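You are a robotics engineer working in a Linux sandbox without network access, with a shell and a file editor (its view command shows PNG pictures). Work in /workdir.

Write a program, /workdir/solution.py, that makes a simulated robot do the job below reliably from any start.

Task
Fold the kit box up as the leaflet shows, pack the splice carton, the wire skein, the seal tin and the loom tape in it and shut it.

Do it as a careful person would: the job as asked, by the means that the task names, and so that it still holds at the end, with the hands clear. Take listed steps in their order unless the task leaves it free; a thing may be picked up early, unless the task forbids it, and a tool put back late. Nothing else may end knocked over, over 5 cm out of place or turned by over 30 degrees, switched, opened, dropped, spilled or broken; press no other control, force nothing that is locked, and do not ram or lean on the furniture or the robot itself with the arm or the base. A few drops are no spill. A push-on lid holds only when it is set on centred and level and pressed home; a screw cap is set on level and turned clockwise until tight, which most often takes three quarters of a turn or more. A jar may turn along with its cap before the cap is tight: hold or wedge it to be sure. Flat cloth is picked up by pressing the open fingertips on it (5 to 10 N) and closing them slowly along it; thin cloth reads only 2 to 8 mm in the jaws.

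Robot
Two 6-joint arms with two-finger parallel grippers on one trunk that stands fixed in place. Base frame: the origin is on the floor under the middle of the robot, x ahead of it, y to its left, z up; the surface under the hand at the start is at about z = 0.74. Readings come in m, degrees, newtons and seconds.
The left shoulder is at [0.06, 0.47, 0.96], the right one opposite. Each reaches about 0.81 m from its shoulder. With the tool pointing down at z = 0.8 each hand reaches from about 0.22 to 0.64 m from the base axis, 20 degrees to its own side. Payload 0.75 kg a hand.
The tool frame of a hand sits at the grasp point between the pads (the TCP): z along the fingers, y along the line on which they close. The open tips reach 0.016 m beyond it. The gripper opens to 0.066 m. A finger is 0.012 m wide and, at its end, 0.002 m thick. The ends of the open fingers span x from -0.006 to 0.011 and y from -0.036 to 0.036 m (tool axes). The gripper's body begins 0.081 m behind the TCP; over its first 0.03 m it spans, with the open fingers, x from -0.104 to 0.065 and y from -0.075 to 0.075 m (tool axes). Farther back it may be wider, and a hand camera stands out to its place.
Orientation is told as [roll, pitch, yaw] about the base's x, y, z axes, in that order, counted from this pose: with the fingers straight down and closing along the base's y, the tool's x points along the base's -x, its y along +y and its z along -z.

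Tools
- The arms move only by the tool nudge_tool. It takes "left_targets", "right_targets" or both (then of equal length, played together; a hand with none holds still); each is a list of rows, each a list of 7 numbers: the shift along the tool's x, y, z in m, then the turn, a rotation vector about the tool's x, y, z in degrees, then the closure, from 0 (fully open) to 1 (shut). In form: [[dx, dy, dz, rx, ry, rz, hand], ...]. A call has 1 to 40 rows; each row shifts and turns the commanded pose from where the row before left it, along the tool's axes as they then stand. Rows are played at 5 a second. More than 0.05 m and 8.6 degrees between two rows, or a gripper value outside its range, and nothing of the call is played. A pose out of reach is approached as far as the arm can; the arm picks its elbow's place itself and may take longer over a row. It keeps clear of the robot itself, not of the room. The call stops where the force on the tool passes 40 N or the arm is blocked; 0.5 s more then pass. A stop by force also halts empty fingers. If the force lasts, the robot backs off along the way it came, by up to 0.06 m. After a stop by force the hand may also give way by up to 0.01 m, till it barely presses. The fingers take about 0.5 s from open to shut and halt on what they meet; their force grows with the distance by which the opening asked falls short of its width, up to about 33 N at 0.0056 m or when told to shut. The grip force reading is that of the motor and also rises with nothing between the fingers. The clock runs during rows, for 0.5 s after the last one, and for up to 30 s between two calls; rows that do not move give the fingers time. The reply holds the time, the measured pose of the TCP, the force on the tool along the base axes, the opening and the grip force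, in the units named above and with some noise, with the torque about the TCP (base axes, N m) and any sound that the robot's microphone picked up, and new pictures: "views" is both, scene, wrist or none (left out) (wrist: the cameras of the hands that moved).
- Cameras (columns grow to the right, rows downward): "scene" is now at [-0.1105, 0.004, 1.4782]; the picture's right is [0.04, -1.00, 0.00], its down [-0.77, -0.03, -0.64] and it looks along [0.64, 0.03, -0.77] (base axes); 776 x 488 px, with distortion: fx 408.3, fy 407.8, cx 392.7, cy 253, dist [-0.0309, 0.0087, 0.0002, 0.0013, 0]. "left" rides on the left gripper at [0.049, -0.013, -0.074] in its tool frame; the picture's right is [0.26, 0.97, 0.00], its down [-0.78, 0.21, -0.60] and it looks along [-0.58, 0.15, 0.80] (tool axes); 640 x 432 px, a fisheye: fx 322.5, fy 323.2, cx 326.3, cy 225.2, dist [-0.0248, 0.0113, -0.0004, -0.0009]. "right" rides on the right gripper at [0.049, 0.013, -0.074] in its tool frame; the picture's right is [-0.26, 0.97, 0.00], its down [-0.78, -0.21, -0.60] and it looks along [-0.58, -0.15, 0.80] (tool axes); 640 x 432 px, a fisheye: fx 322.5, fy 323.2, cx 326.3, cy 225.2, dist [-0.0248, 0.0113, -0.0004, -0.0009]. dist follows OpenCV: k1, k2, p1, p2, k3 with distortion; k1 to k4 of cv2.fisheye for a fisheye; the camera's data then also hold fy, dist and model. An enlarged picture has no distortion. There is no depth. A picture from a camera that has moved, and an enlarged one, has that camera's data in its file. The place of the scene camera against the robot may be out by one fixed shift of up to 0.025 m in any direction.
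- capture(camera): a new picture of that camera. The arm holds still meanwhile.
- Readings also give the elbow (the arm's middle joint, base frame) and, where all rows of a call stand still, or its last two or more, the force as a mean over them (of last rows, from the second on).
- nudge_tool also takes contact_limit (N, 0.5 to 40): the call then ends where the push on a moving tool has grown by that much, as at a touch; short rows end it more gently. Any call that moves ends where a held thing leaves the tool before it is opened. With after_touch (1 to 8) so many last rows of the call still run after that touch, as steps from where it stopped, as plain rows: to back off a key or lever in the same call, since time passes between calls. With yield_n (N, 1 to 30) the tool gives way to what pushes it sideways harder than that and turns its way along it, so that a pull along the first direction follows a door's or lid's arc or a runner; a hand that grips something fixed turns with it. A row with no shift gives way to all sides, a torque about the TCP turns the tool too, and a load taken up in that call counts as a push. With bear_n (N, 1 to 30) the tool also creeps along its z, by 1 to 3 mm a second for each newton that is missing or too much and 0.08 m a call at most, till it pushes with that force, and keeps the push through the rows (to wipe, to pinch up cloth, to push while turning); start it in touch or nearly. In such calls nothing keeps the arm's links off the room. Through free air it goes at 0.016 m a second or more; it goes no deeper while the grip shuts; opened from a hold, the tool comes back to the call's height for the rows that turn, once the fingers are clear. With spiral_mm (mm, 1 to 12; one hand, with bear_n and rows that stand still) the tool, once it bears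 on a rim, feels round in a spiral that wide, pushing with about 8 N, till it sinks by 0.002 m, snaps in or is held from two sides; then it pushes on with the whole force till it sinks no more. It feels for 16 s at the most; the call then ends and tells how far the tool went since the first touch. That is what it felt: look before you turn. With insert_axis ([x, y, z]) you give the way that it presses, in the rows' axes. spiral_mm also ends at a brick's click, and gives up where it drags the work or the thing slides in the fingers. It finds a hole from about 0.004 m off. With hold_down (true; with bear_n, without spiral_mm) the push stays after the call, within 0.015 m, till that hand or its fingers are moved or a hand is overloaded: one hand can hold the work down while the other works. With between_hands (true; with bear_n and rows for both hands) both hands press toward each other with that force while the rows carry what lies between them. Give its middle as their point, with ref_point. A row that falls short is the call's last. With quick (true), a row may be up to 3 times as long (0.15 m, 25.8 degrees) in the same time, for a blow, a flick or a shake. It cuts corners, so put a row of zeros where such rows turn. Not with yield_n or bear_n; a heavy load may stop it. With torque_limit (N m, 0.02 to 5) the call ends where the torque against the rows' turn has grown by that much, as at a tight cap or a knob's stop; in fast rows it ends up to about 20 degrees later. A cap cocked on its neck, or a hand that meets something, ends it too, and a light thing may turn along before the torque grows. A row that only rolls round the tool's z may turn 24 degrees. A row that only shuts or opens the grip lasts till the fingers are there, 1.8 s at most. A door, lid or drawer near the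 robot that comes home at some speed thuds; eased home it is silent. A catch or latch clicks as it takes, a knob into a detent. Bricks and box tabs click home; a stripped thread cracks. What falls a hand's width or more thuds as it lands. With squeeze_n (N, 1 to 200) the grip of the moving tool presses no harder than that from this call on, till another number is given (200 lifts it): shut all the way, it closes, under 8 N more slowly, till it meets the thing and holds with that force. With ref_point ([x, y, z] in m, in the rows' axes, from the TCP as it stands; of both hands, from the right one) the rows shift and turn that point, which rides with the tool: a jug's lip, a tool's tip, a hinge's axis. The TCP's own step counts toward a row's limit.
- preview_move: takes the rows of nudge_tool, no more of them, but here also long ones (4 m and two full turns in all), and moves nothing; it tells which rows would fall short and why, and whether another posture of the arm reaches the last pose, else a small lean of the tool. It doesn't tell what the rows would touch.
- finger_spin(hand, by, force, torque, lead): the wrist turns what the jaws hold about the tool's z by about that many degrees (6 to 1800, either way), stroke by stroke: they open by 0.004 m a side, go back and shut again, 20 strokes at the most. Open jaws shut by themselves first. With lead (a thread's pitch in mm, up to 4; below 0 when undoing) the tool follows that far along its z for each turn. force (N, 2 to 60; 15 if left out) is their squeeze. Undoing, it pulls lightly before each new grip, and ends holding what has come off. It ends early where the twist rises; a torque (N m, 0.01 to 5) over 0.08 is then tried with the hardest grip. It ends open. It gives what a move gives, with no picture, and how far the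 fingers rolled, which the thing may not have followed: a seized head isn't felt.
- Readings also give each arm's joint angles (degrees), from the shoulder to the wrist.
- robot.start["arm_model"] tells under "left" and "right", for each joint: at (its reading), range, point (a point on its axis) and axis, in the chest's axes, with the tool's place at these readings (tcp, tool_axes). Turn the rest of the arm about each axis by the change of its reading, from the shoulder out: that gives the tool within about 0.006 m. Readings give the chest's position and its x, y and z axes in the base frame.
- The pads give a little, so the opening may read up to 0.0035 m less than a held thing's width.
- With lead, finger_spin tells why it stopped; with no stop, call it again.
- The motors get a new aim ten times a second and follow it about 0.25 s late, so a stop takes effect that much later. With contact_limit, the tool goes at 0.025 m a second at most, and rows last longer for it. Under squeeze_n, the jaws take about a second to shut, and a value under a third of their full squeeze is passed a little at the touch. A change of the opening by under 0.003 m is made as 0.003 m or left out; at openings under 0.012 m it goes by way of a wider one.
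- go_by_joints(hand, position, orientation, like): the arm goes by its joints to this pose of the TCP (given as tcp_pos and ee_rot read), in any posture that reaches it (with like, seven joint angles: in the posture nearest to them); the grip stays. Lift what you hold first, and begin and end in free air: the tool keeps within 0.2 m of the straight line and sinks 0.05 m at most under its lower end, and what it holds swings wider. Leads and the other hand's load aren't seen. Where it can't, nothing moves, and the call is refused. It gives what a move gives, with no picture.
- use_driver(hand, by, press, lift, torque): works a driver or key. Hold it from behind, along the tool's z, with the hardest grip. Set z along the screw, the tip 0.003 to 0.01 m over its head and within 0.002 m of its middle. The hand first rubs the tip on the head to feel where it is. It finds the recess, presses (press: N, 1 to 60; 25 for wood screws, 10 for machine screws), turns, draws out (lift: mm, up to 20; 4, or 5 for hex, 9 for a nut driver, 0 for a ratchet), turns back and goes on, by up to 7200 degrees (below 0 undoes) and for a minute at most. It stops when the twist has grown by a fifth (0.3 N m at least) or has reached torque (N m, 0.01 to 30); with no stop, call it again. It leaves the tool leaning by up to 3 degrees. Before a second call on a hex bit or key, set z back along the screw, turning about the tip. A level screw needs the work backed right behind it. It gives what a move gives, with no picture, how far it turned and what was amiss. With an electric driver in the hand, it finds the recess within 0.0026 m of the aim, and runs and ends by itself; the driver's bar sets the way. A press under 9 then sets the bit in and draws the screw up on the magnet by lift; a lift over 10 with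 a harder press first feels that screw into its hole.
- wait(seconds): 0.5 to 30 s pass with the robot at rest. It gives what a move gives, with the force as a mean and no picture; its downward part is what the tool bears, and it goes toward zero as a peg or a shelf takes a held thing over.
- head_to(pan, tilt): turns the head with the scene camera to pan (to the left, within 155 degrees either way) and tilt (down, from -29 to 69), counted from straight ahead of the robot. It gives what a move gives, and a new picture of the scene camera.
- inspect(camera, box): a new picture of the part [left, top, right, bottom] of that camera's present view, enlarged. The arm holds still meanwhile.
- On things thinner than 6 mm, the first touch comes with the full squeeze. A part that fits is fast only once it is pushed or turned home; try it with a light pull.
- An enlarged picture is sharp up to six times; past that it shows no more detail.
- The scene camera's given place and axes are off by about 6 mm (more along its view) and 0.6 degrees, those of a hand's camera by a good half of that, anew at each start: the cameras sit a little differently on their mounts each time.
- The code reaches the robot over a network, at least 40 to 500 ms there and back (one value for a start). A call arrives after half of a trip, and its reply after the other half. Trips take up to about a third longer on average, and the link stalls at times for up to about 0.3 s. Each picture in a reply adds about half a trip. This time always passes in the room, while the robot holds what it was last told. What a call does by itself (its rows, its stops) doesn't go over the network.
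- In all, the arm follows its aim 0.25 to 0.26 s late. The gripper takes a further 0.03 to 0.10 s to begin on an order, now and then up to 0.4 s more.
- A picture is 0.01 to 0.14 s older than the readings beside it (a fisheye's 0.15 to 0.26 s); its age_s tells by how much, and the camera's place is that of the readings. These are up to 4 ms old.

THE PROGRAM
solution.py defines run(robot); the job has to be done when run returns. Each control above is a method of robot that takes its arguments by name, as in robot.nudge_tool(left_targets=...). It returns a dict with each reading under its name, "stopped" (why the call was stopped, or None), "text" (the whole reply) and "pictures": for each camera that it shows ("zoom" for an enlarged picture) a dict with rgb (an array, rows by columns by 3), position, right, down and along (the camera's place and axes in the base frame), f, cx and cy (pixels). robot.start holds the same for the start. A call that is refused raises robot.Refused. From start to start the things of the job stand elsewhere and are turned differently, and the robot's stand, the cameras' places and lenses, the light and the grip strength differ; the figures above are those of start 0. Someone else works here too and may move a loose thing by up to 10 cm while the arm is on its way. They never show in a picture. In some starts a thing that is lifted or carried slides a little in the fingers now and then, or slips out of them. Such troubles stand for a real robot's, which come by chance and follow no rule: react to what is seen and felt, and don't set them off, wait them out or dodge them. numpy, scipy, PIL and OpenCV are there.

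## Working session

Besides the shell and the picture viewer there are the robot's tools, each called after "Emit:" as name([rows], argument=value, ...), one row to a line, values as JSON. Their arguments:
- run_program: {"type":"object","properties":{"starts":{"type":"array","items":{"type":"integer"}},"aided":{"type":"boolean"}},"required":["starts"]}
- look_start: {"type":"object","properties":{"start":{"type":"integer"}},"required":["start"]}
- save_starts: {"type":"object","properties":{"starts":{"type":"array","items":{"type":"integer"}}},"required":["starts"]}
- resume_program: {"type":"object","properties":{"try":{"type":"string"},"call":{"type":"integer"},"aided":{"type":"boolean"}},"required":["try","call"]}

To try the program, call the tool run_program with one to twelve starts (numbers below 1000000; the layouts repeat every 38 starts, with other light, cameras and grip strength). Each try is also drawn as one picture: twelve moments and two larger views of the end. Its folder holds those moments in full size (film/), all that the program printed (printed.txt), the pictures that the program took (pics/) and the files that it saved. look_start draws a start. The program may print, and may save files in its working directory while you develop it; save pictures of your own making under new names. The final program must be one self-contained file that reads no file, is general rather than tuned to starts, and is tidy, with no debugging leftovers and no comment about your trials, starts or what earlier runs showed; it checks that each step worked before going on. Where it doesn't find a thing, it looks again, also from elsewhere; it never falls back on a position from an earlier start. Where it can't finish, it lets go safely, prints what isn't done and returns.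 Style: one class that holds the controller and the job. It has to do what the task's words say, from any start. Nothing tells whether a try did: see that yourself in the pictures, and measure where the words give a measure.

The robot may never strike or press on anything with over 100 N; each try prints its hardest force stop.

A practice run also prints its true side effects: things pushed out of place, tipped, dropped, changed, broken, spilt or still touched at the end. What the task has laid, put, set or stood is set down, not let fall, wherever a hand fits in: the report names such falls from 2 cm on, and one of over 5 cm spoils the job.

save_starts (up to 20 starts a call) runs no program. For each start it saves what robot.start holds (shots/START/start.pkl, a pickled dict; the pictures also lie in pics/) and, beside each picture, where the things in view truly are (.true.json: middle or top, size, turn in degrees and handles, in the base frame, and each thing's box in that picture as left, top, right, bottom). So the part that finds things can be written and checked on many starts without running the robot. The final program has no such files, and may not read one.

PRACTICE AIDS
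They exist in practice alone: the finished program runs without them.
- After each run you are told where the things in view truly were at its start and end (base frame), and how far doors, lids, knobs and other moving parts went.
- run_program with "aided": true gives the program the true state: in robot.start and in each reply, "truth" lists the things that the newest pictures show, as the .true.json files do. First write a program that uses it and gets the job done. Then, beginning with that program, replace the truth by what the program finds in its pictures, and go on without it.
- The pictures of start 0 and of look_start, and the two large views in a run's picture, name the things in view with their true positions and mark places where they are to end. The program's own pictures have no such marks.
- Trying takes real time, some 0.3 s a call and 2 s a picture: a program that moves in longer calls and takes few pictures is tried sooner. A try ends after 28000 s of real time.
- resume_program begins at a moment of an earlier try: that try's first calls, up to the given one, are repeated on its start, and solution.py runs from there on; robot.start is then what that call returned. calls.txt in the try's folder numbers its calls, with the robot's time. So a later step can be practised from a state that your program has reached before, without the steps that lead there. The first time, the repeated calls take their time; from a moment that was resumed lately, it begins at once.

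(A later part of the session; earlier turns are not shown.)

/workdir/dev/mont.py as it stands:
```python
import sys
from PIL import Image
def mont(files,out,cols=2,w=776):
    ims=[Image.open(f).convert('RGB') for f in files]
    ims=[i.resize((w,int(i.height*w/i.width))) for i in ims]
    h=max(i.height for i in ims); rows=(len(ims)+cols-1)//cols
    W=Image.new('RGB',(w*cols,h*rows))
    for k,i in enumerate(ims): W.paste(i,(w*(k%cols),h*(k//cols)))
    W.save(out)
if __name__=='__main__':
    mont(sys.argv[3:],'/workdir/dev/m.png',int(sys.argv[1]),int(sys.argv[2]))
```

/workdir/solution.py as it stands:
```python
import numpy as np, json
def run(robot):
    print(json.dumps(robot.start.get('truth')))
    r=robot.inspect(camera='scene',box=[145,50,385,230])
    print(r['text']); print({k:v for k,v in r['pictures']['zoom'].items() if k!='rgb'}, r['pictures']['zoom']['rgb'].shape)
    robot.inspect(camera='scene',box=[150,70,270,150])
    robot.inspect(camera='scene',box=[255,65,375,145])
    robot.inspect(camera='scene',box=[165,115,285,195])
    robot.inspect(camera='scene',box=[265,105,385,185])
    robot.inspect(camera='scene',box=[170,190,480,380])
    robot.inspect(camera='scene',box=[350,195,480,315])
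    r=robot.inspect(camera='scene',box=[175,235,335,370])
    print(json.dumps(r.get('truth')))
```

View /workdir/dev/m2.png

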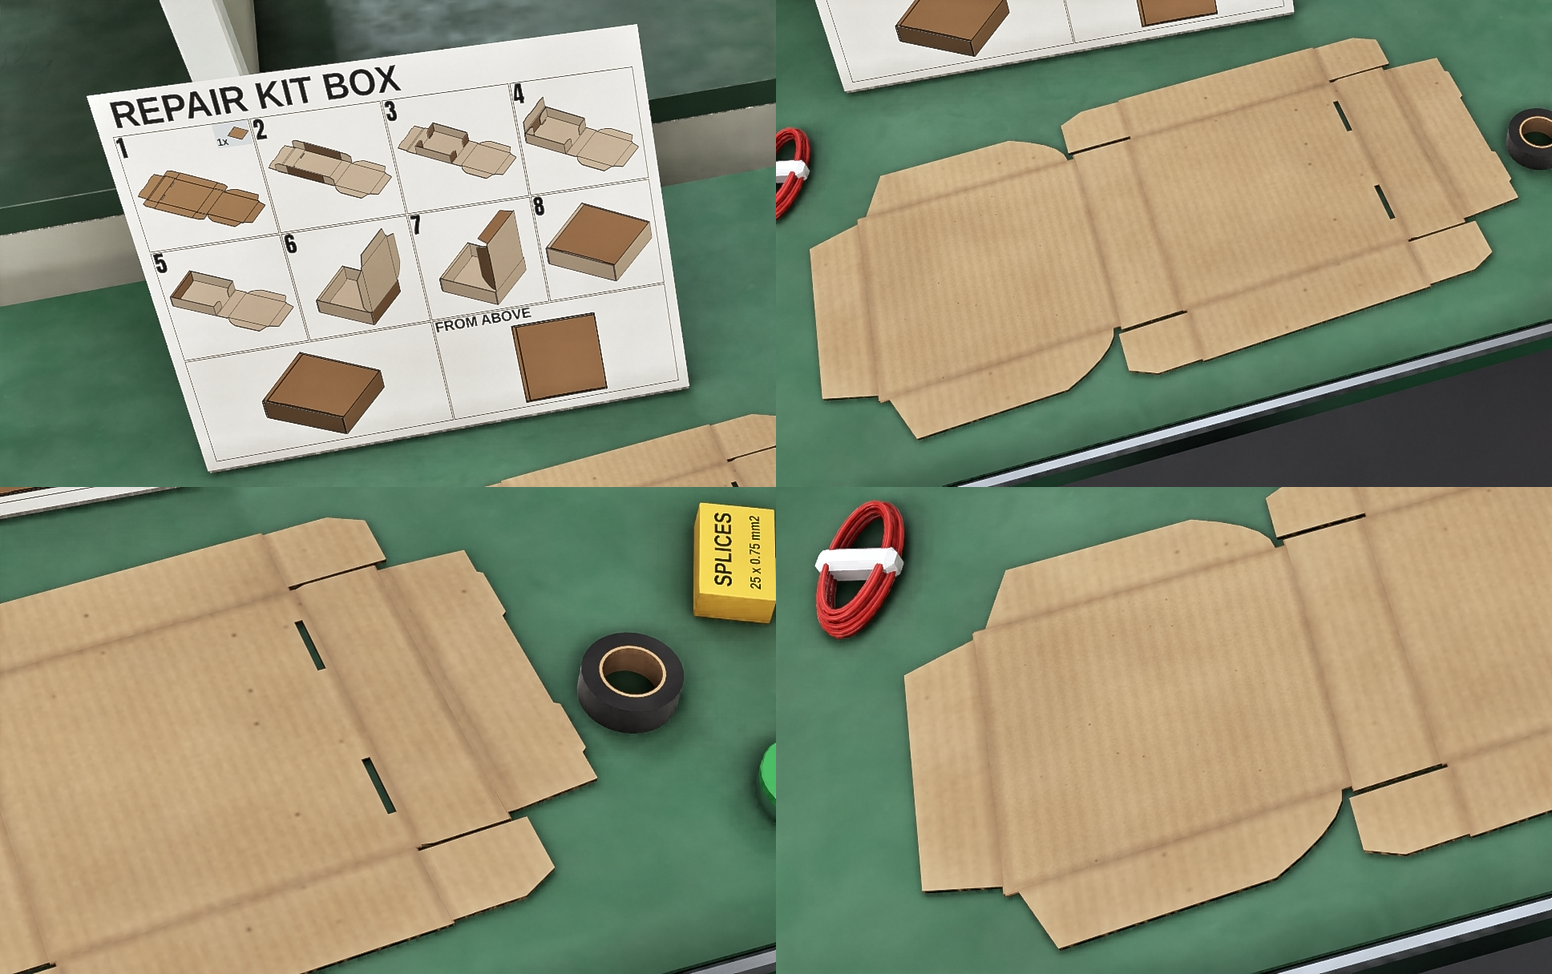

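View /workdir/dev/m.png

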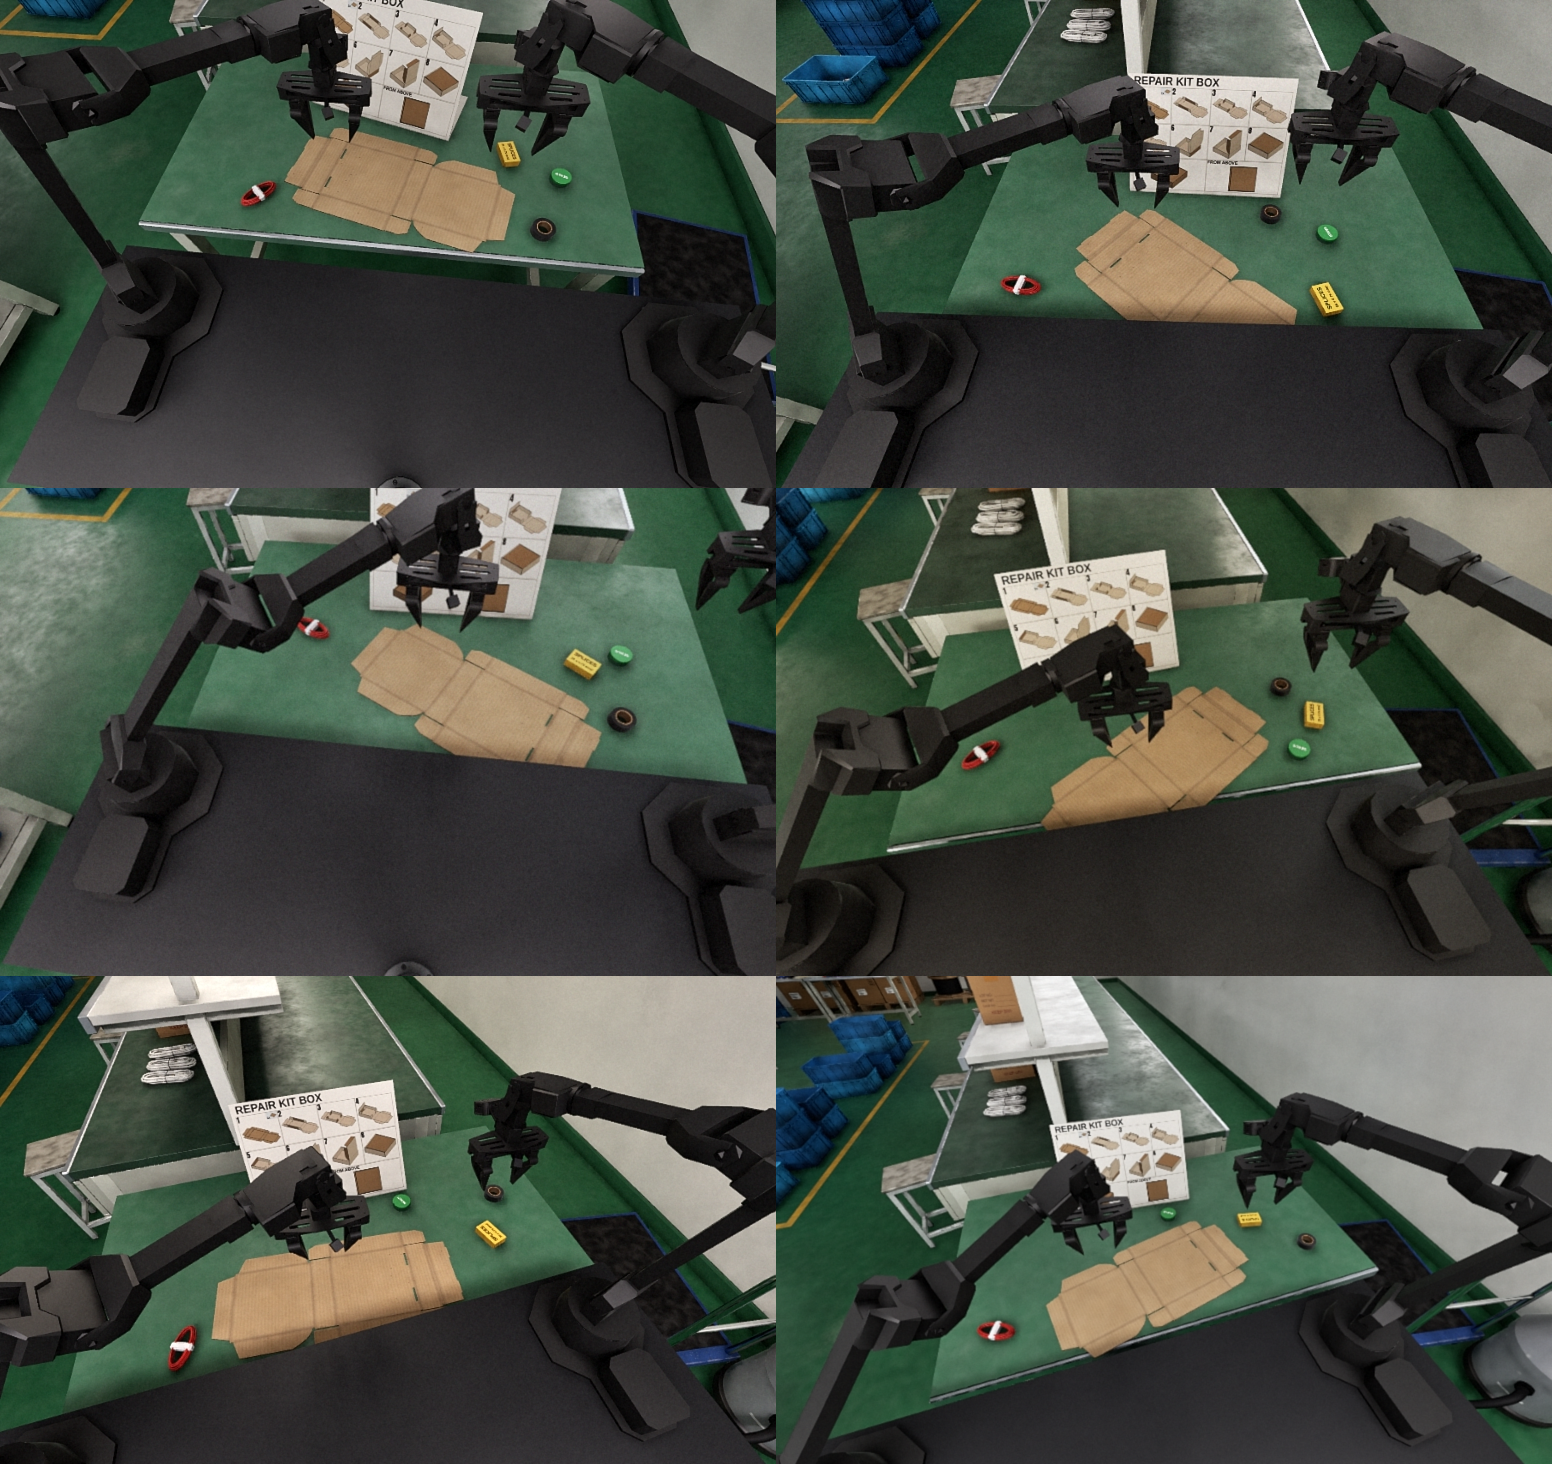

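View /workdir/runs/003_start1/film.png

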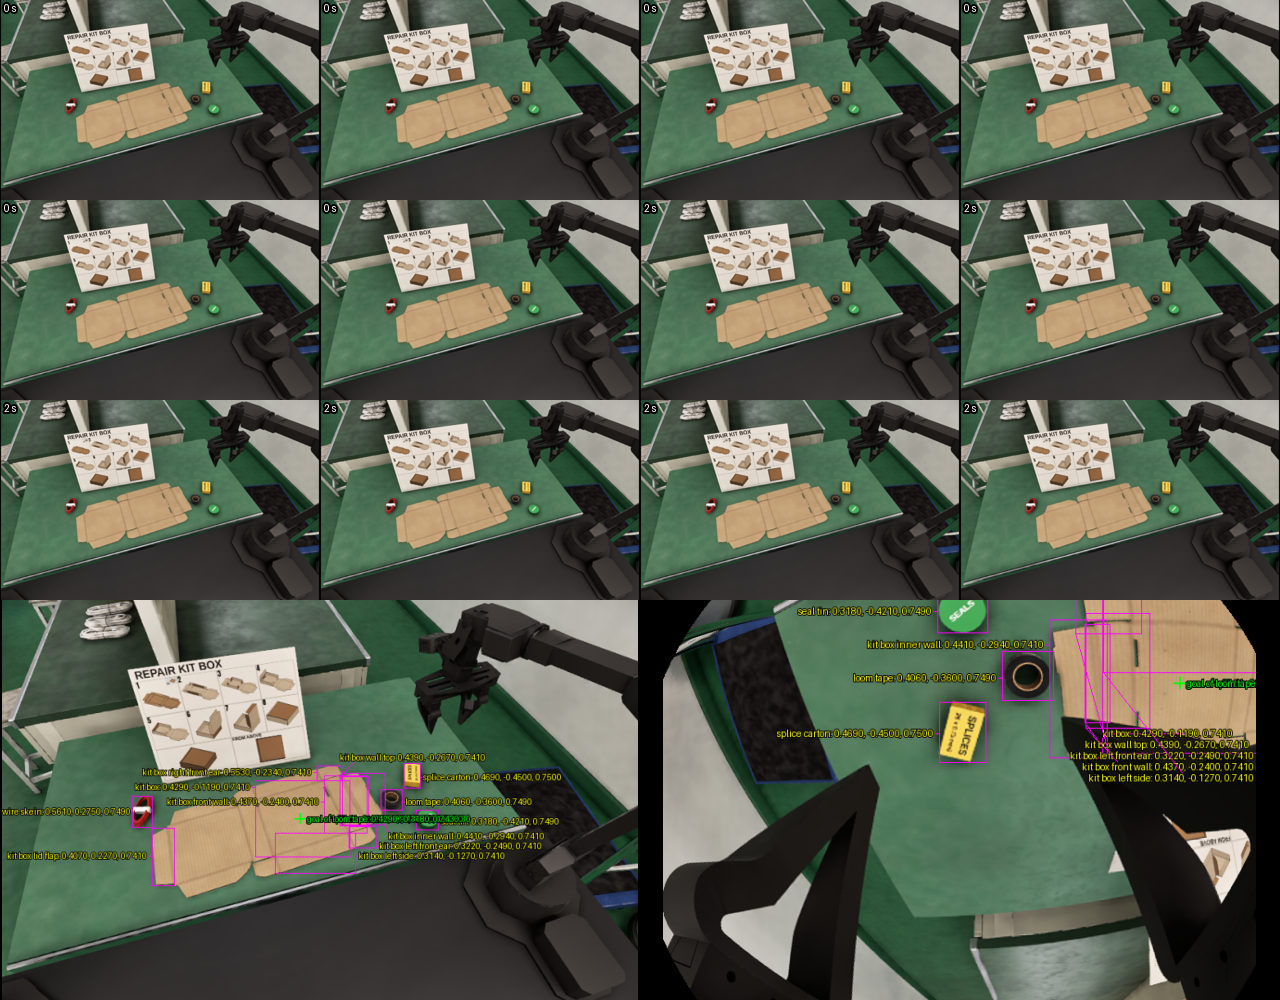

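```bash
cd /workdir; pip list 2>/dev/null | head -30; which gcc g++ cc; cat > dev/lib0.py <<'E'
import numpy as np, json, pickle, time
from scipy.spatial.transform import Rotation as Rot
np.set_printoptions(precision=4,suppress=True,linewidth=200)
R0=np.diag([-1.,1,-1])
def rpy2R(r): return Rot.from_euler('xyz',r,degrees=True).as_matrix()@R0
def R2rpy(R): return Rot.from_matrix(R@R0).as_euler('xyz',degrees=True)
def rot(ax,deg): 
    ax=np.array(ax,float); return Rot.from_rotvec(ax/np.linalg.norm(ax)*np.radians(deg)).as_matrix()
def frame(z,y):
    z=np.array(z,float); z/=np.linalg.norm(z); y=np.array(y,float); y=y-z*(y@z); y/=np.linalg.norm(y)
    return np.c_[np.cross(y,z),y,z]
H=('left','right')
class C:
    def __init__(s,robot):
        s.r=robot; s.last=robot.start; s.n=0
        s.cmd={h:s.meas(h) for h in H}; s.grip={h:0. for h in H}
    def meas(s,h): return np.array(s.last[h+'_tcp_pos']),rpy2R(s.last[h+'_ee_rot'])
    def show(s,tag=''):
        for h in H:
            p,R=s.meas(h); pc,Rc=s.cmd[h]
            print(s.n,tag,h[0],'t',s.last['time_s'],'p',p,'err',np.round((p-pc)*1000,1),np.round(Rot.from_matrix(R@Rc.T).as_rotvec(degrees=True),1),'F',s.last[h+'_wrist_force'],'gap',s.last[h+'_finger_gap'],'q',s.last[h+'_joint angles'],s.last['stopped'])
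    def go(s,step=0.04,**kw):
        tg={h:kw.pop(h) for h in H if h in kw}
        n=1
        for h,(p,R,g) in tg.items():
            pc,Rc=s.cmd[h]
            n=max(n,int(np.ceil(np.linalg.norm(p-pc)/step)),int(np.ceil(Rot.from_matrix(Rc.T@R).magnitude()*57.3/8)))
        rows={}
        for h,(p,R,g) in tg.items():
            pc,Rc=s.cmd[h]; rv=Rot.from_matrix(Rc.T@R).as_rotvec()/n; d=(np.array(p)-pc)/n; L=[]
            for i in range(n):
                L.append([*(Rc.T@d),*np.degrees(rv),g]); Rc=Rc@Rot.from_rotvec(rv).as_matrix()
            rows[h+'_targets']=[[float(v) for v in r] for r in L]; s.cmd[h]=(np.array(p,float),R)
        s.last=s.r.nudge_tool(**rows,**kw); s.n+=1
        return s.last
    def zoom(s,p,half=60):
        c=s.r.start['pictures']['scene']; d=np.array(p)-c['position']; z=d@c['along']
        u=c['cx']+c['f']*(d@c['right'])/z; v=c['cy']+c['f']*(d@c['down'])/z; s.n+=1
        return s.r.inspect(camera='scene',box=[int(u-half*1.59),int(v-half),int(u+half*1.59),int(v+half)])
E
cat dev/lib0.py > solution.py; cat >> solution.py <<'E'
def run(robot):
    c=C(robot)
    p,R=c.cmd['right']
    t=time.time()
    for i in range(2):
        c.go(right=(p,R,0)); c.show('still')
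    print(c.last['text'], time.time()-t)
    c.go(right=([0.4,-0.2,0.9],R0,0),left=([0.4,0.3,0.9],R0,0)); c.show('a')
    for i in range(2):
        c.go(right=([0.4,-0.2,0.9],R0,0)); c.show('still')
    for d in [0.002,0.004,0.006,0.008,0.006,0.004,0.002,0]:
        c.go(right=([0.4+d,-0.2,0.9],R0,0),left=([0.4,0.3,0.9+d],R0,0)); c.show('dx')
    print(time.time()-t)
    cam=robot.start['pictures']['scene']
    P=np.array([0.36,-0.05,1.05]); v=P-cam['position']; v/=np.linalg.norm(v)
    z=np.cross([0,0,1],v); z/=np.linalg.norm(z)
    Ra=frame(z,np.cross(z,v)); Rb=frame(z,v); Rc=frame(z,-np.cross(z,v))
    print(robot.preview_move(right_targets=[[0,0,-0.1,0,0,0,0],[-0.6,0,0,0,0,0,0]]))
    for R,g in [(Rc,0),(Rc,1),(Rb,1),(Ra,1),(Ra,0)]:
        c.go(right=(P,R,g),views='wrist' if R is Rc else 'none'); c.show('pose'); c.zoom(P-0.06*z,60)
    print(time.time()-t)
E
```

```text
which: no gcc in (/usr/local/sbin:/usr/local/bin:/usr/sbin:/usr/bin:/sbin:/bin)
which: no g++ in (/usr/local/sbin:/usr/local/bin:/usr/sbin:/usr/bin:/sbin:/bin)
which: no cc in (/usr/local/sbin:/usr/local/bin:/usr/sbin:/usr/bin:/sbin:/bin)
```

Emit:
run_program(starts=[1], aided=true)

```text
start 1: the program ran to its end; ended at 27 s after 24 calls; force stops 0; side effects: none; picture: runs/004_start1/film.png
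truly, at the start (base frame, m): kit box middle [0.429, -0.119, 0.741], turned 4.0 degrees; splice carton middle [0.469, -0.45, 0.75], turned -25.0 degrees; kit box inside top [0.429, -0.118, 0.743], turned 4.0 degrees; wire skein middle [0.561, 0.275, 0.749], turned 165.0 degrees; seal tin middle [0.318, -0.421, 0.749], turned 121.0 degrees; loom tape middle [0.406, -0.36, 0.749], turned -151.0 degrees; kit box inner wall middle [0.441, -0.294, 0.741], turned to 0.0 degrees (shut 90.0, open 0.0); kit box wall top middle [0.439, -0.267, 0.741], turned to -0.0 degrees (shut 90.0, open 0.0); kit box left front ear middle [0.322, -0.249, 0.741], turned to -0.0 degrees (shut 90.0, open 0.0); kit box front wall middle [0.437, -0.24, 0.741], turned to -0.0 degrees (shut 90.0, open 0.0); kit box right front ear middle [0.553, -0.234, 0.741], turned to -0.0 degrees (shut 90.0, open 0.0); kit box lid flap middle [0.407, 0.227, 0.741], turned to 0.0 degrees (shut 90.0, open 0.0); kit box left side middle [0.314, -0.127, 0.741], turned to 0.0 degrees (shut 90.0, open 0.0)
truly, at the end (base frame, m): kit box middle [0.429, -0.119, 0.741], turned 4.0 degrees; splice carton middle [0.469, -0.45, 0.75], turned -25.0 degrees; kit box inside top [0.429, -0.118, 0.743], turned 4.0 degrees; wire skein middle [0.561, 0.275, 0.749], turned 165.0 degrees; seal tin middle [0.318, -0.421, 0.749], turned 121.0 degrees; loom tape middle [0.406, -0.36, 0.749], turned -151.0 degrees; kit box lid flap middle [0.407, 0.227, 0.741], turned to 0.0 degrees (shut 90.0, open 0.0); kit box lid middle [0.414, 0.116, 0.741], turned to 0.0 degrees (shut 90.0, open 0.0); kit box right lid wing middle [0.519, 0.126, 0.741], turned to 0.0 degrees (shut 90.0, open 0.0); kit box left lid wing middle [0.308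, 0.113, 0.741], turned to 0.0 degrees (shut 90.0, open 0.0); kit box left back ear middle [0.306, -0.007, 0.741], turned to 0.0 degrees (shut 90.0, open 0.0); kit box left side middle [0.314, -0.127, 0.741], turned to 0.0 degrees (shut 90.0, open 0.0); kit box back wall middle [0.421, 0.001, 0.741], turned to -0.0 degrees (shut 90.0, open 0.0); kit box right back ear middle [0.537, 0.008, 0.741], turned to 0.0 degrees (shut 90.0, open 0.0); kit box left front ear middle [0.322, -0.249, 0.741], turned to -0.0 degrees (shut 90.0, open 0.0); kit box right side middle [0.545, -0.112, 0.741], turned to 0.0 degrees (shut 90.0, open 0.0)
truly, parts that move: kit box inner wall turns from 90 (shut) to 0 (open) degrees: 0 at the start, 0 to 0 on the way, 0 at the end; kit box wall top turns from 90 (shut) to 0 (open) degrees: -0 at the start, -0 to -0 on the way, -0 at the end; kit box left front ear turns from 90 (shut) to 0 (open) degrees: -0 at the start, -0 to -0 on the way, -0 at the end; kit box front wall turns from 90 (shut) to 0 (open) degrees: -0 at the start, -0 to -0 on the way, -0 at the end; kit box right front ear turns from 90 (shut) to 0 (open) degrees: -0 at the start, -0 to -0 on the way, -0 at the end; kit box lid flap turns from 90 (shut) to 0 (open) degrees: 0 at the start, 0 to 0 on the way, 0 at the end; kit box left side turns from 90 (shut) to 0 (open) degrees: 0 at the start, 0 to 0 on the way, 0 at the end; kit box right side turns from 90 (shut) to 0 (open) degrees: 0 at the start, 0 to 0 on the way, 0 at the end
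': 'turns', 'axis': [-0.07, 1.0, 0.0], 'pivot': [0.338, -0.125, 0.741], 'now': 0.0, 'shut_open': [90.0, 0.0]}, {'name': 'kit box right front ear', 'centre': [0.553, -0.234, 0.741], 'handles': [[0.55, -0.257, 0.741]], 'moves': 'turns', 'axis': [-1.0, -0.07, 0.0], 'pivot': [0.552, -0.205, 0.741], 'now': -0.0, 'shut_open': [90.0, 0.0]}, {'name': 'kit box right side', 'centre': [0.545, -0.112, 0.741], 'moves': 'turns', 'axis': [0.07, -1.0, 0.0], 'pivot': [0.521, -0.113, 0.741], 'now': 0.0, 'shut_open': [90.0, 0.0]}, {'name': 'kit box lid', 'centre': [0.414, 0.116, 0.741], 'moves': 'turns', 'axis': [1.0, 0.07, 0.0], 'pivot': [0.42, 0.025, 0.741], 'now': 0.0, 'shut_open': [90.0, 0.0]}, {'name': 'kit box back wall', 'centre': [0.421, 0.001, 0.741], 'moves': 'turns', 'axis': [1.0, 0.07, 0.0], 'pivot': [0.423, -0.023, 0.741], 'now': -0.0, 'shut_open': [90.0, 0.0]}], 'pictures': {}}
14 pose l t 16.4 p [0.4    0.3023 0.9002] err [0.  2.3 0.2] [0.5 0.1 0.2] F [0.0, 0.2, 0.8] gap 0.0659 q [26.5, 11.2, 0.0, 107.3, -0.5, 61.9, 26.9] None
14 pose r t 16.4 p [ 0.3606 -0.0515  1.05  ] err [ 0.6 -1.5  0. ] [-0.7 -0.8  0.2] F [0.9, -0.6, 0.6] gap 0.0659 q [36.9, 13.7, 0.0, 114.4, 116.3, 59.6, -4.2] None
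16 pose l t 18.0 p [0.4    0.3023 0.9001] err [0.  2.3 0.1] [0.5 0.1 0.2] F [-0.4, -0.1, 1.1] gap 0.0659 q [26.5, 11.2, 0.0, 107.3, -0.5, 61.9, 26.9] None
16 pose r t 18.0 p [ 0.3608 -0.0518  1.0491] err [ 0.8 -1.8 -0.9] [-0.7 -0.5  0. ] F [-0.7, 0.9, 0.3] gap 0.0 q [36.9, 13.7, 0.0, 114.6, 116.6, 59.6, -4.3] None
18 pose l t 21.5 p [0.4001 0.3023 0.8998] err [ 0.1  2.3 -0.2] [0.5 0.1 0.2] F [0.0, -0.3, 0.6] gap 0.0659 q [26.5, 11.2, 0.0, 107.3, -0.5, 61.8, 26.9] None
18 pose r t 21.5 p [ 0.3606 -0.0514  1.0492] err [ 0.6 -1.4 -0.8] [-0.6 -1.   0. ] F [-0.9, -0.6, 0.3] gap 0.0 q [37.0, 13.8, 0.0, 114.6, 116.9, 59.6, 85.0] None
20 pose l t 24.8 p [0.4001 0.3024 0.8994] err [ 0.1  2.4 -0.6] [0.5 0.1 0.2] F [0.3, 0.0, 0.3] gap 0.0659 q [26.5, 11.2, 0.0, 107.3, -0.5, 61.8, 26.9] None
20 pose r t 24.8 p [ 0.3607 -0.0506  1.0492] err [ 0.7 -0.6 -0.8] [-0.4 -1.  -0. ] F [0.1, -1.0, -0.2] gap 0.0 q [37.1, 13.8, 0.0, 114.6, 117.1, 59.5, 174.9] None
22 pose l t 26.5 p [0.4001 0.3024 0.8992] err [ 0.1  2.4 -0.8] [0.5 0.1 0.2] F [-0.1, -0.9, 1.8] gap 0.0659 q [26.5, 11.2, 0.0, 107.4, -0.5, 61.7, 26.9] None
22 pose r t 26.5 p [ 0.3605 -0.0505  1.0488] err [ 0.5 -0.5 -1.2] [-0.6 -0.6  0. ] F [-0.2, -0.4, -0.2] gap 0.0659 q [37.1, 13.9, 0.0, 114.6, 117.0, 59.5, 175.3] None
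20.58674669265747
```

```bash
cd /workdir; cut -c1-420 runs/004_start1/printed.txt | grep -v '^left_\|^right_\|pose' | sed 's/gap.*//' ; python3 dev/mont.py 2 776 $(ls runs/004_start1/pics/*.png | grep -v 000_); python3 -c "
import cv2,scipy,numpy;print(cv2.__version__,scipy.__version__,numpy.__version__)
import matplotlib"
```

```text
1 still l t 0.9 p [0.4019 0.584  0.9334] err [-0.3  0.4  0. ] [0. 0. 0.] F [0.9, -0.5, 0.1] 
1 still r t 0.9 p [ 0.36   -0.413   1.0295] err [1.  0.  0.1] [ 0.  -0.1  0.1] F [1.0, 0.1, 0.7] 
2 still l t 1.8 p [0.4019 0.584  0.9334] err [-0.3  0.4  0. ] [-0.1 -0.   0. ] F [0.8, -0.7, -0.5] 
2 still r t 1.8 p [ 0.36   -0.413   1.0294] err [1. 0. 0.] [ 0.  -0.1  0.1] F [1.0, 0.1, 0.6] 
time_s: 1.8
right joints allow a turn about the tool's z of: [160.0, -180.0]
chest position: [-0.0001, 0.0001, 0.9599]
chest axes: [[1.0, 0.0, 0.0], [0.0, 1.0, 0.0], [0.0, 0.0, 1.0]]
head pan, tilt: [-16.7, 51.9] 1.023644208908081
3 a l t 4.0 p [0.3968 0.302  0.8972] err [-3.2  2.  -2.8] [0.5 0.2 0.2] F [-2.4, 1.0, 0.1] 
3 a r t 4.0 p [ 0.3985 -0.2033  0.9002] err [-1.5 -3.3  0.2] [-0.7  0.1  0.4] F [-2.5, -1.3, 0.1] 
4 still l t 4.9 p [0.3972 0.3019 0.8968] err [-2.8  1.9 -3.2] [0.5 0.2 0.2] F [-1.5, 0.7, -0.4] 
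4 still r t 4.9 p [ 0.3993 -0.2031  0.8998] err [-0.7 -3.1 -0.2] [-0.7  0.1  0.4] F [-1.8, -1.4, 0.2] 
5 still l t 5.8 p [0.3973 0.3018 0.8969] err [-2.7  1.8 -3.1] [0.5 0.2 0.2] F [-2.5, 1.3, -0.4] 
5 still r t 5.8 p [ 0.3994 -0.203   0.8999] err [-0.6 -3.  -0.1] [-0.7  0.1  0.4] F [-2.1, -1.7, 0.4] 
6 dx l t 6.7 p [0.397  0.302  0.8972] err [-3.   2.  -4.8] [0.6 0.4 0.2] F [-0.8, 0.4, -0.8] 
6 dx r t 6.7 p [ 0.4001 -0.2024  0.8996] err [-1.9 -2.4 -0.4] [-0.6 -0.   0.4] F [-2.8, -1.7, 0.0] 
7 dx l t 7.6 p [0.3963 0.303  0.8982] err [-3.7  3.  -5.8] [0.8 0.7 0.3] F [-0.4, 1.0, -1.7] 
7 dx r t 7.6 p [ 0.4023 -0.2007  0.8998] err [-1.7 -0.7 -0.2] [-0.5 -0.1  0.3] F [-1.8, -1.9, -0.9] 
8 dx l t 8.5 p [0.3961 0.304  0.8985] err [-3.9  4.  -7.5] [0.9 0.9 0.2] F [-1.0, -0.6, -1.7] 
8 dx r t 8.5 p [ 0.4045 -0.2006  0.8996] err [-1.5 -0.6 -0.4] [-0.5 -0.2  0.3] F [-3.1, -2.0, -0.4] 
9 dx l t 9.4 p [0.3967 0.3035 0.8997] err [-3.3  3.5 -8.3] [0.9 0.9 0.2] F [0.1, -0.5, -1.8] 
9 dx r t 9.4 p [ 0.4068 -0.2006  0.8997] err [-1.2 -0.6 -0.3] [-0.5 -0.2  0.3] F [-2.2, -1.6, 0.6] 
10 dx l t 10.2 p [0.3969 0.3034 0.8999] err [-3.1  3.4 -6.1] [0.9 0.9 0.2] F [-0.6, -0.3, -0.9] 
10 dx r t 10.2 p [ 0.407  -0.2007  0.8997] err [ 1.  -0.7 -0.3] [-0.4 -0.2  0.3] F [-0.1, -0.4, 0.1] 
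11 dx l t 11.1 p [0.3975 0.3031 0.9002] err [-2.5  3.1 -3.8] [0.8 0.8 0.2] F [-1.3, 0.4, -0.5] 
11 dx r t 11.1 p [ 0.4059 -0.2013  0.8987] err [ 1.9 -1.3 -1.3] [-0.6 -0.1  0.3] F [1.6, 1.4, 0.4] 
12 dx l t 12.0 p [0.3987 0.3026 0.9   ] err [-1.3  2.6 -2. ] [0.7 0.4 0.2] F [0.4, 0.5, 0.5] 
12 dx r t 12.0 p [ 0.4041 -0.2026  0.8963] err [ 2.1 -2.6 -3.7] [-0.7  0.2  0.2] F [1.3, 1.0, -0.7] 
13 dx l t 12.9 p [0.3998 0.3023 0.9003] err [-0.2  2.3  0.3] [0.5 0.1 0.2] F [-1.8, 0.9, 0.5] 
13 dx r t 12.9 p [ 0.4022 -0.203   0.8942] err [ 2.2 -3.  -5.8] [-0.9  0.4  0.2] F [1.6, 1.6, 0.7] 
7.844334602355957
20.58674669265747
4.12.0 1.16.1 2.3.5Traceback (most recent call last):
  File "<string>", line 3, in <module>
    import matplotlib
ModuleNotFoundError: No module named 'matplotlib'
```

View /workdir/dev/m.png

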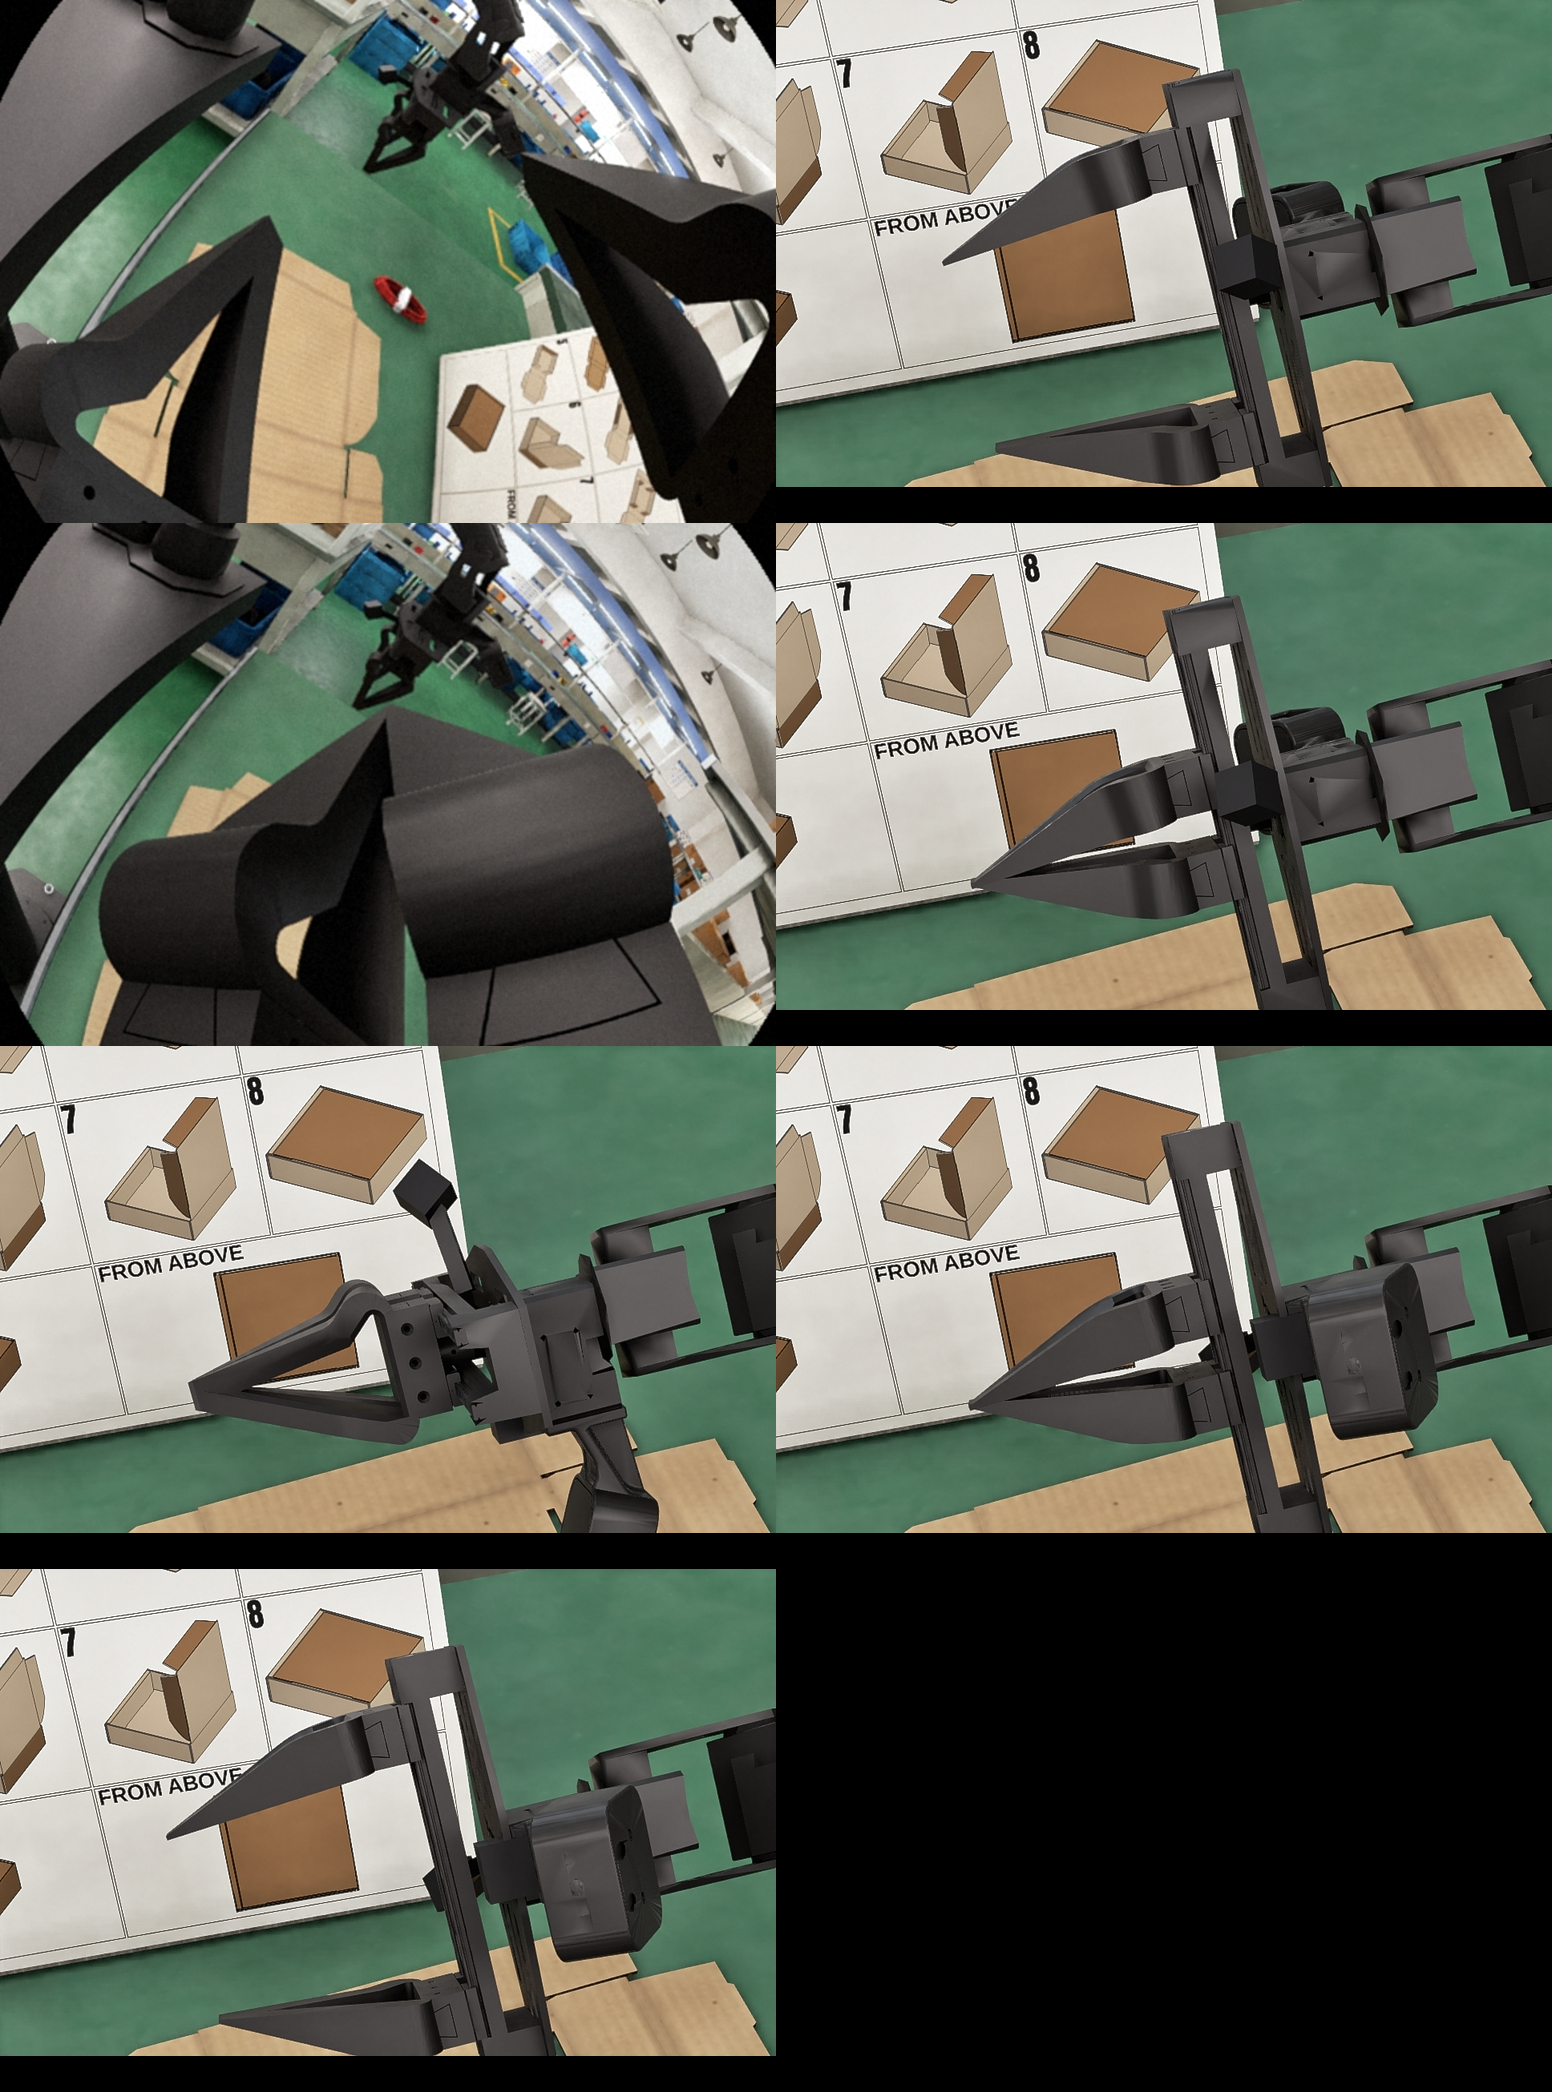

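```bash
cd /workdir; cat > dev/geom0.py <<'E'
import json,numpy as np,collections
np.set_printoptions(precision=2,suppress=True)
D=[]
for s in range(38):
    th={}
    for c in ['scene','left','right']:
        for t in json.load(open(f'shots/{s}/pics/000_{c}.true.json'))['things']: th[t['name']]=t
    pts={}
    for n,t in th.items():
        if not n.startswith('kit box'): continue
        for k in ['centre','pivot','top']:
            if k in t: pts[n[8:],k]=np.array(t[k][:2])
        if 'handles' in t: pts[n[8:],'h']=np.array(t['handles'][0][:2])
    D.append([pts,np.radians(th['kit box']['yaw']),pts['','centre']])
for it in range(10):
    acc=collections.defaultdict(list)
    for pts,a,c in D:
        R=np.array([[np.cos(a),-np.sin(a)],[np.sin(a),np.cos(a)]])
        for k,p in pts.items(): acc[k].append(R.T@(p-c))
    M={k:np.mean(v,0) for k,v in acc.items()}
    for d in D:
        A=np.array([M[k] for k in d[0]]); B=np.array(list(d[0].values()))
        a=A-A.mean(0); b=B-B.mean(0); an=np.arctan2((a[:,0]*b[:,1]-a[:,1]*b[:,0]).sum(),(a*b).sum())
        R=np.array([[np.cos(an),-np.sin(an)],[np.sin(an),np.cos(an)]]); d[1]=an; d[2]=B.mean(0)-R@A.mean(0)
for k in sorted(M): print(k,M[k]*1000,np.std(acc[k],0)*1000,len(acc[k]))
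json.dump([[*d[2],d[1]] for d in D],open('dev/true_pose.json','w'))
import cv2
x,y,a=*D[1][2],D[1][1]
R=np.array([[np.cos(a),-np.sin(a)],[np.sin(a),np.cos(a)]])
out=[]
for f,(y0,y1) in [('007',(-210,-20)),('008',(80,380))]:
    c=json.load(open(f'runs/003_start1/pics/{f}_zoom.json')); im=cv2.imread(f'runs/003_start1/pics/{f}_zoom.png')
    X,Y=np.meshgrid(np.arange(160,-160,-1/3),np.arange(y1,y0,-1/3),indexing='ij')
    P=np.stack([X,Y],-1)/1000@R.T+[x,y]; P=np.dstack([P,np.full(X.shape,0.743)])-c['position']
    z=P@c['along']; out.append(cv2.remap(im,(c['cx']+c['f']*(P@c['right'])/z).astype('f4'),(c['cy']+c['f']*(P@c['down'])/z).astype('f4'),cv2.INTER_CUBIC))
cv2.imwrite('dev/m.png',np.hstack(out[::-1]))
E
python3 dev/geom0.py
```

```text
('', 'centre') [-0.09  0.01] [0.26 0.29] 38
('back wall', 'centre') [  0.02 120.83] [0.26 0.28] 37
('back wall', 'pivot') [ 0.08 96.66] [0.24 0.32] 37
('front wall', 'centre') [  -0.07 -120.75] [0.27 0.29] 31
('front wall', 'pivot') [  0.02 -96.48] [0.25 0.28] 31
('inner wall', 'centre') [  -0.14 -175.  ] [0.28 0.31] 31
('inner wall', 'h') [  -0.24 -190.54] [0.28 0.28] 31
('inner wall', 'pivot') [  -0.08 -151.34] [0.25 0.29] 31
('inside', 'top') [-0.02  1.75] [0.29 0.27] 38
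('left back ear', 'centre') [-115.28  120.42] [0.3  0.28] 36
('left back ear', 'h') [-105.69  140.84] [0.29 0.26] 36
('left back ear', 'pivot') [-116.21   93.36] [0.27 0.31] 36
('left front ear', 'centre') [-115.72 -122.2 ] [0.23 0.27] 30
('left front ear', 'h') [-105.87 -145.03] [0.29 0.28] 30
('left front ear', 'pivot') [-116.31  -93.09] [0.3  0.21] 30
('left lid wing', 'centre') [-105.75  239.67] [0.28 0.24] 34
('left lid wing', 'h') [-118.82  250.51] [0.31 0.26] 34
('left lid wing', 'pivot') [-86.82 236.43] [0.24 0.25] 34
('left side', 'centre') [-115.57    0.22] [0.29 0.24] 35
('left side', 'pivot') [-91.4    0.12] [0.28 0.28] 35
('lid', 'centre') [  0.19 236.33] [0.25 0.26] 30
('lid', 'pivot') [  0.19 144.6 ] [0.27 0.27] 30
('lid flap', 'centre') [  0.19 347.39] [0.25 0.34] 12
('lid flap', 'h') [  0.25 359.74] [0.21 0.22] 12
('lid flap', 'pivot') [  0.26 327.51] [0.3  0.24] 12
('right back ear', 'centre') [115.46 120.12] [0.28 0.24] 22
('right back ear', 'h') [111.47 140.65] [0.21 0.29] 22
('right back ear', 'pivot') [116.18  93.18] [0.24 0.3 ] 22
('right front ear', 'centre') [ 115.54 -122.35] [0.24 0.25] 21
('right front ear', 'h') [ 111.09 -145.19] [0.22 0.23] 21
('right front ear', 'pivot') [116.32 -93.26] [0.25 0.25] 21
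('right lid wing', 'centre') [106.04 239.44] [0.27 0.26] 12
('right lid wing', 'h') [119.14 250.38] [0.36 0.26] 12
('right lid wing', 'pivot') [ 87.37 236.16] [0.29 0.24] 12
('right side', 'centre') [115.77  -0.14] [0.28 0.25] 16
('right side', 'pivot') [91.53  0.04] [0.32 0.24] 16
('wall top', 'centre') [  -0.08 -148.1 ] [0.24 0.29] 30
('wall top', 'pivot') [  -0.12 -144.53] [0.32 0.26] 30
```

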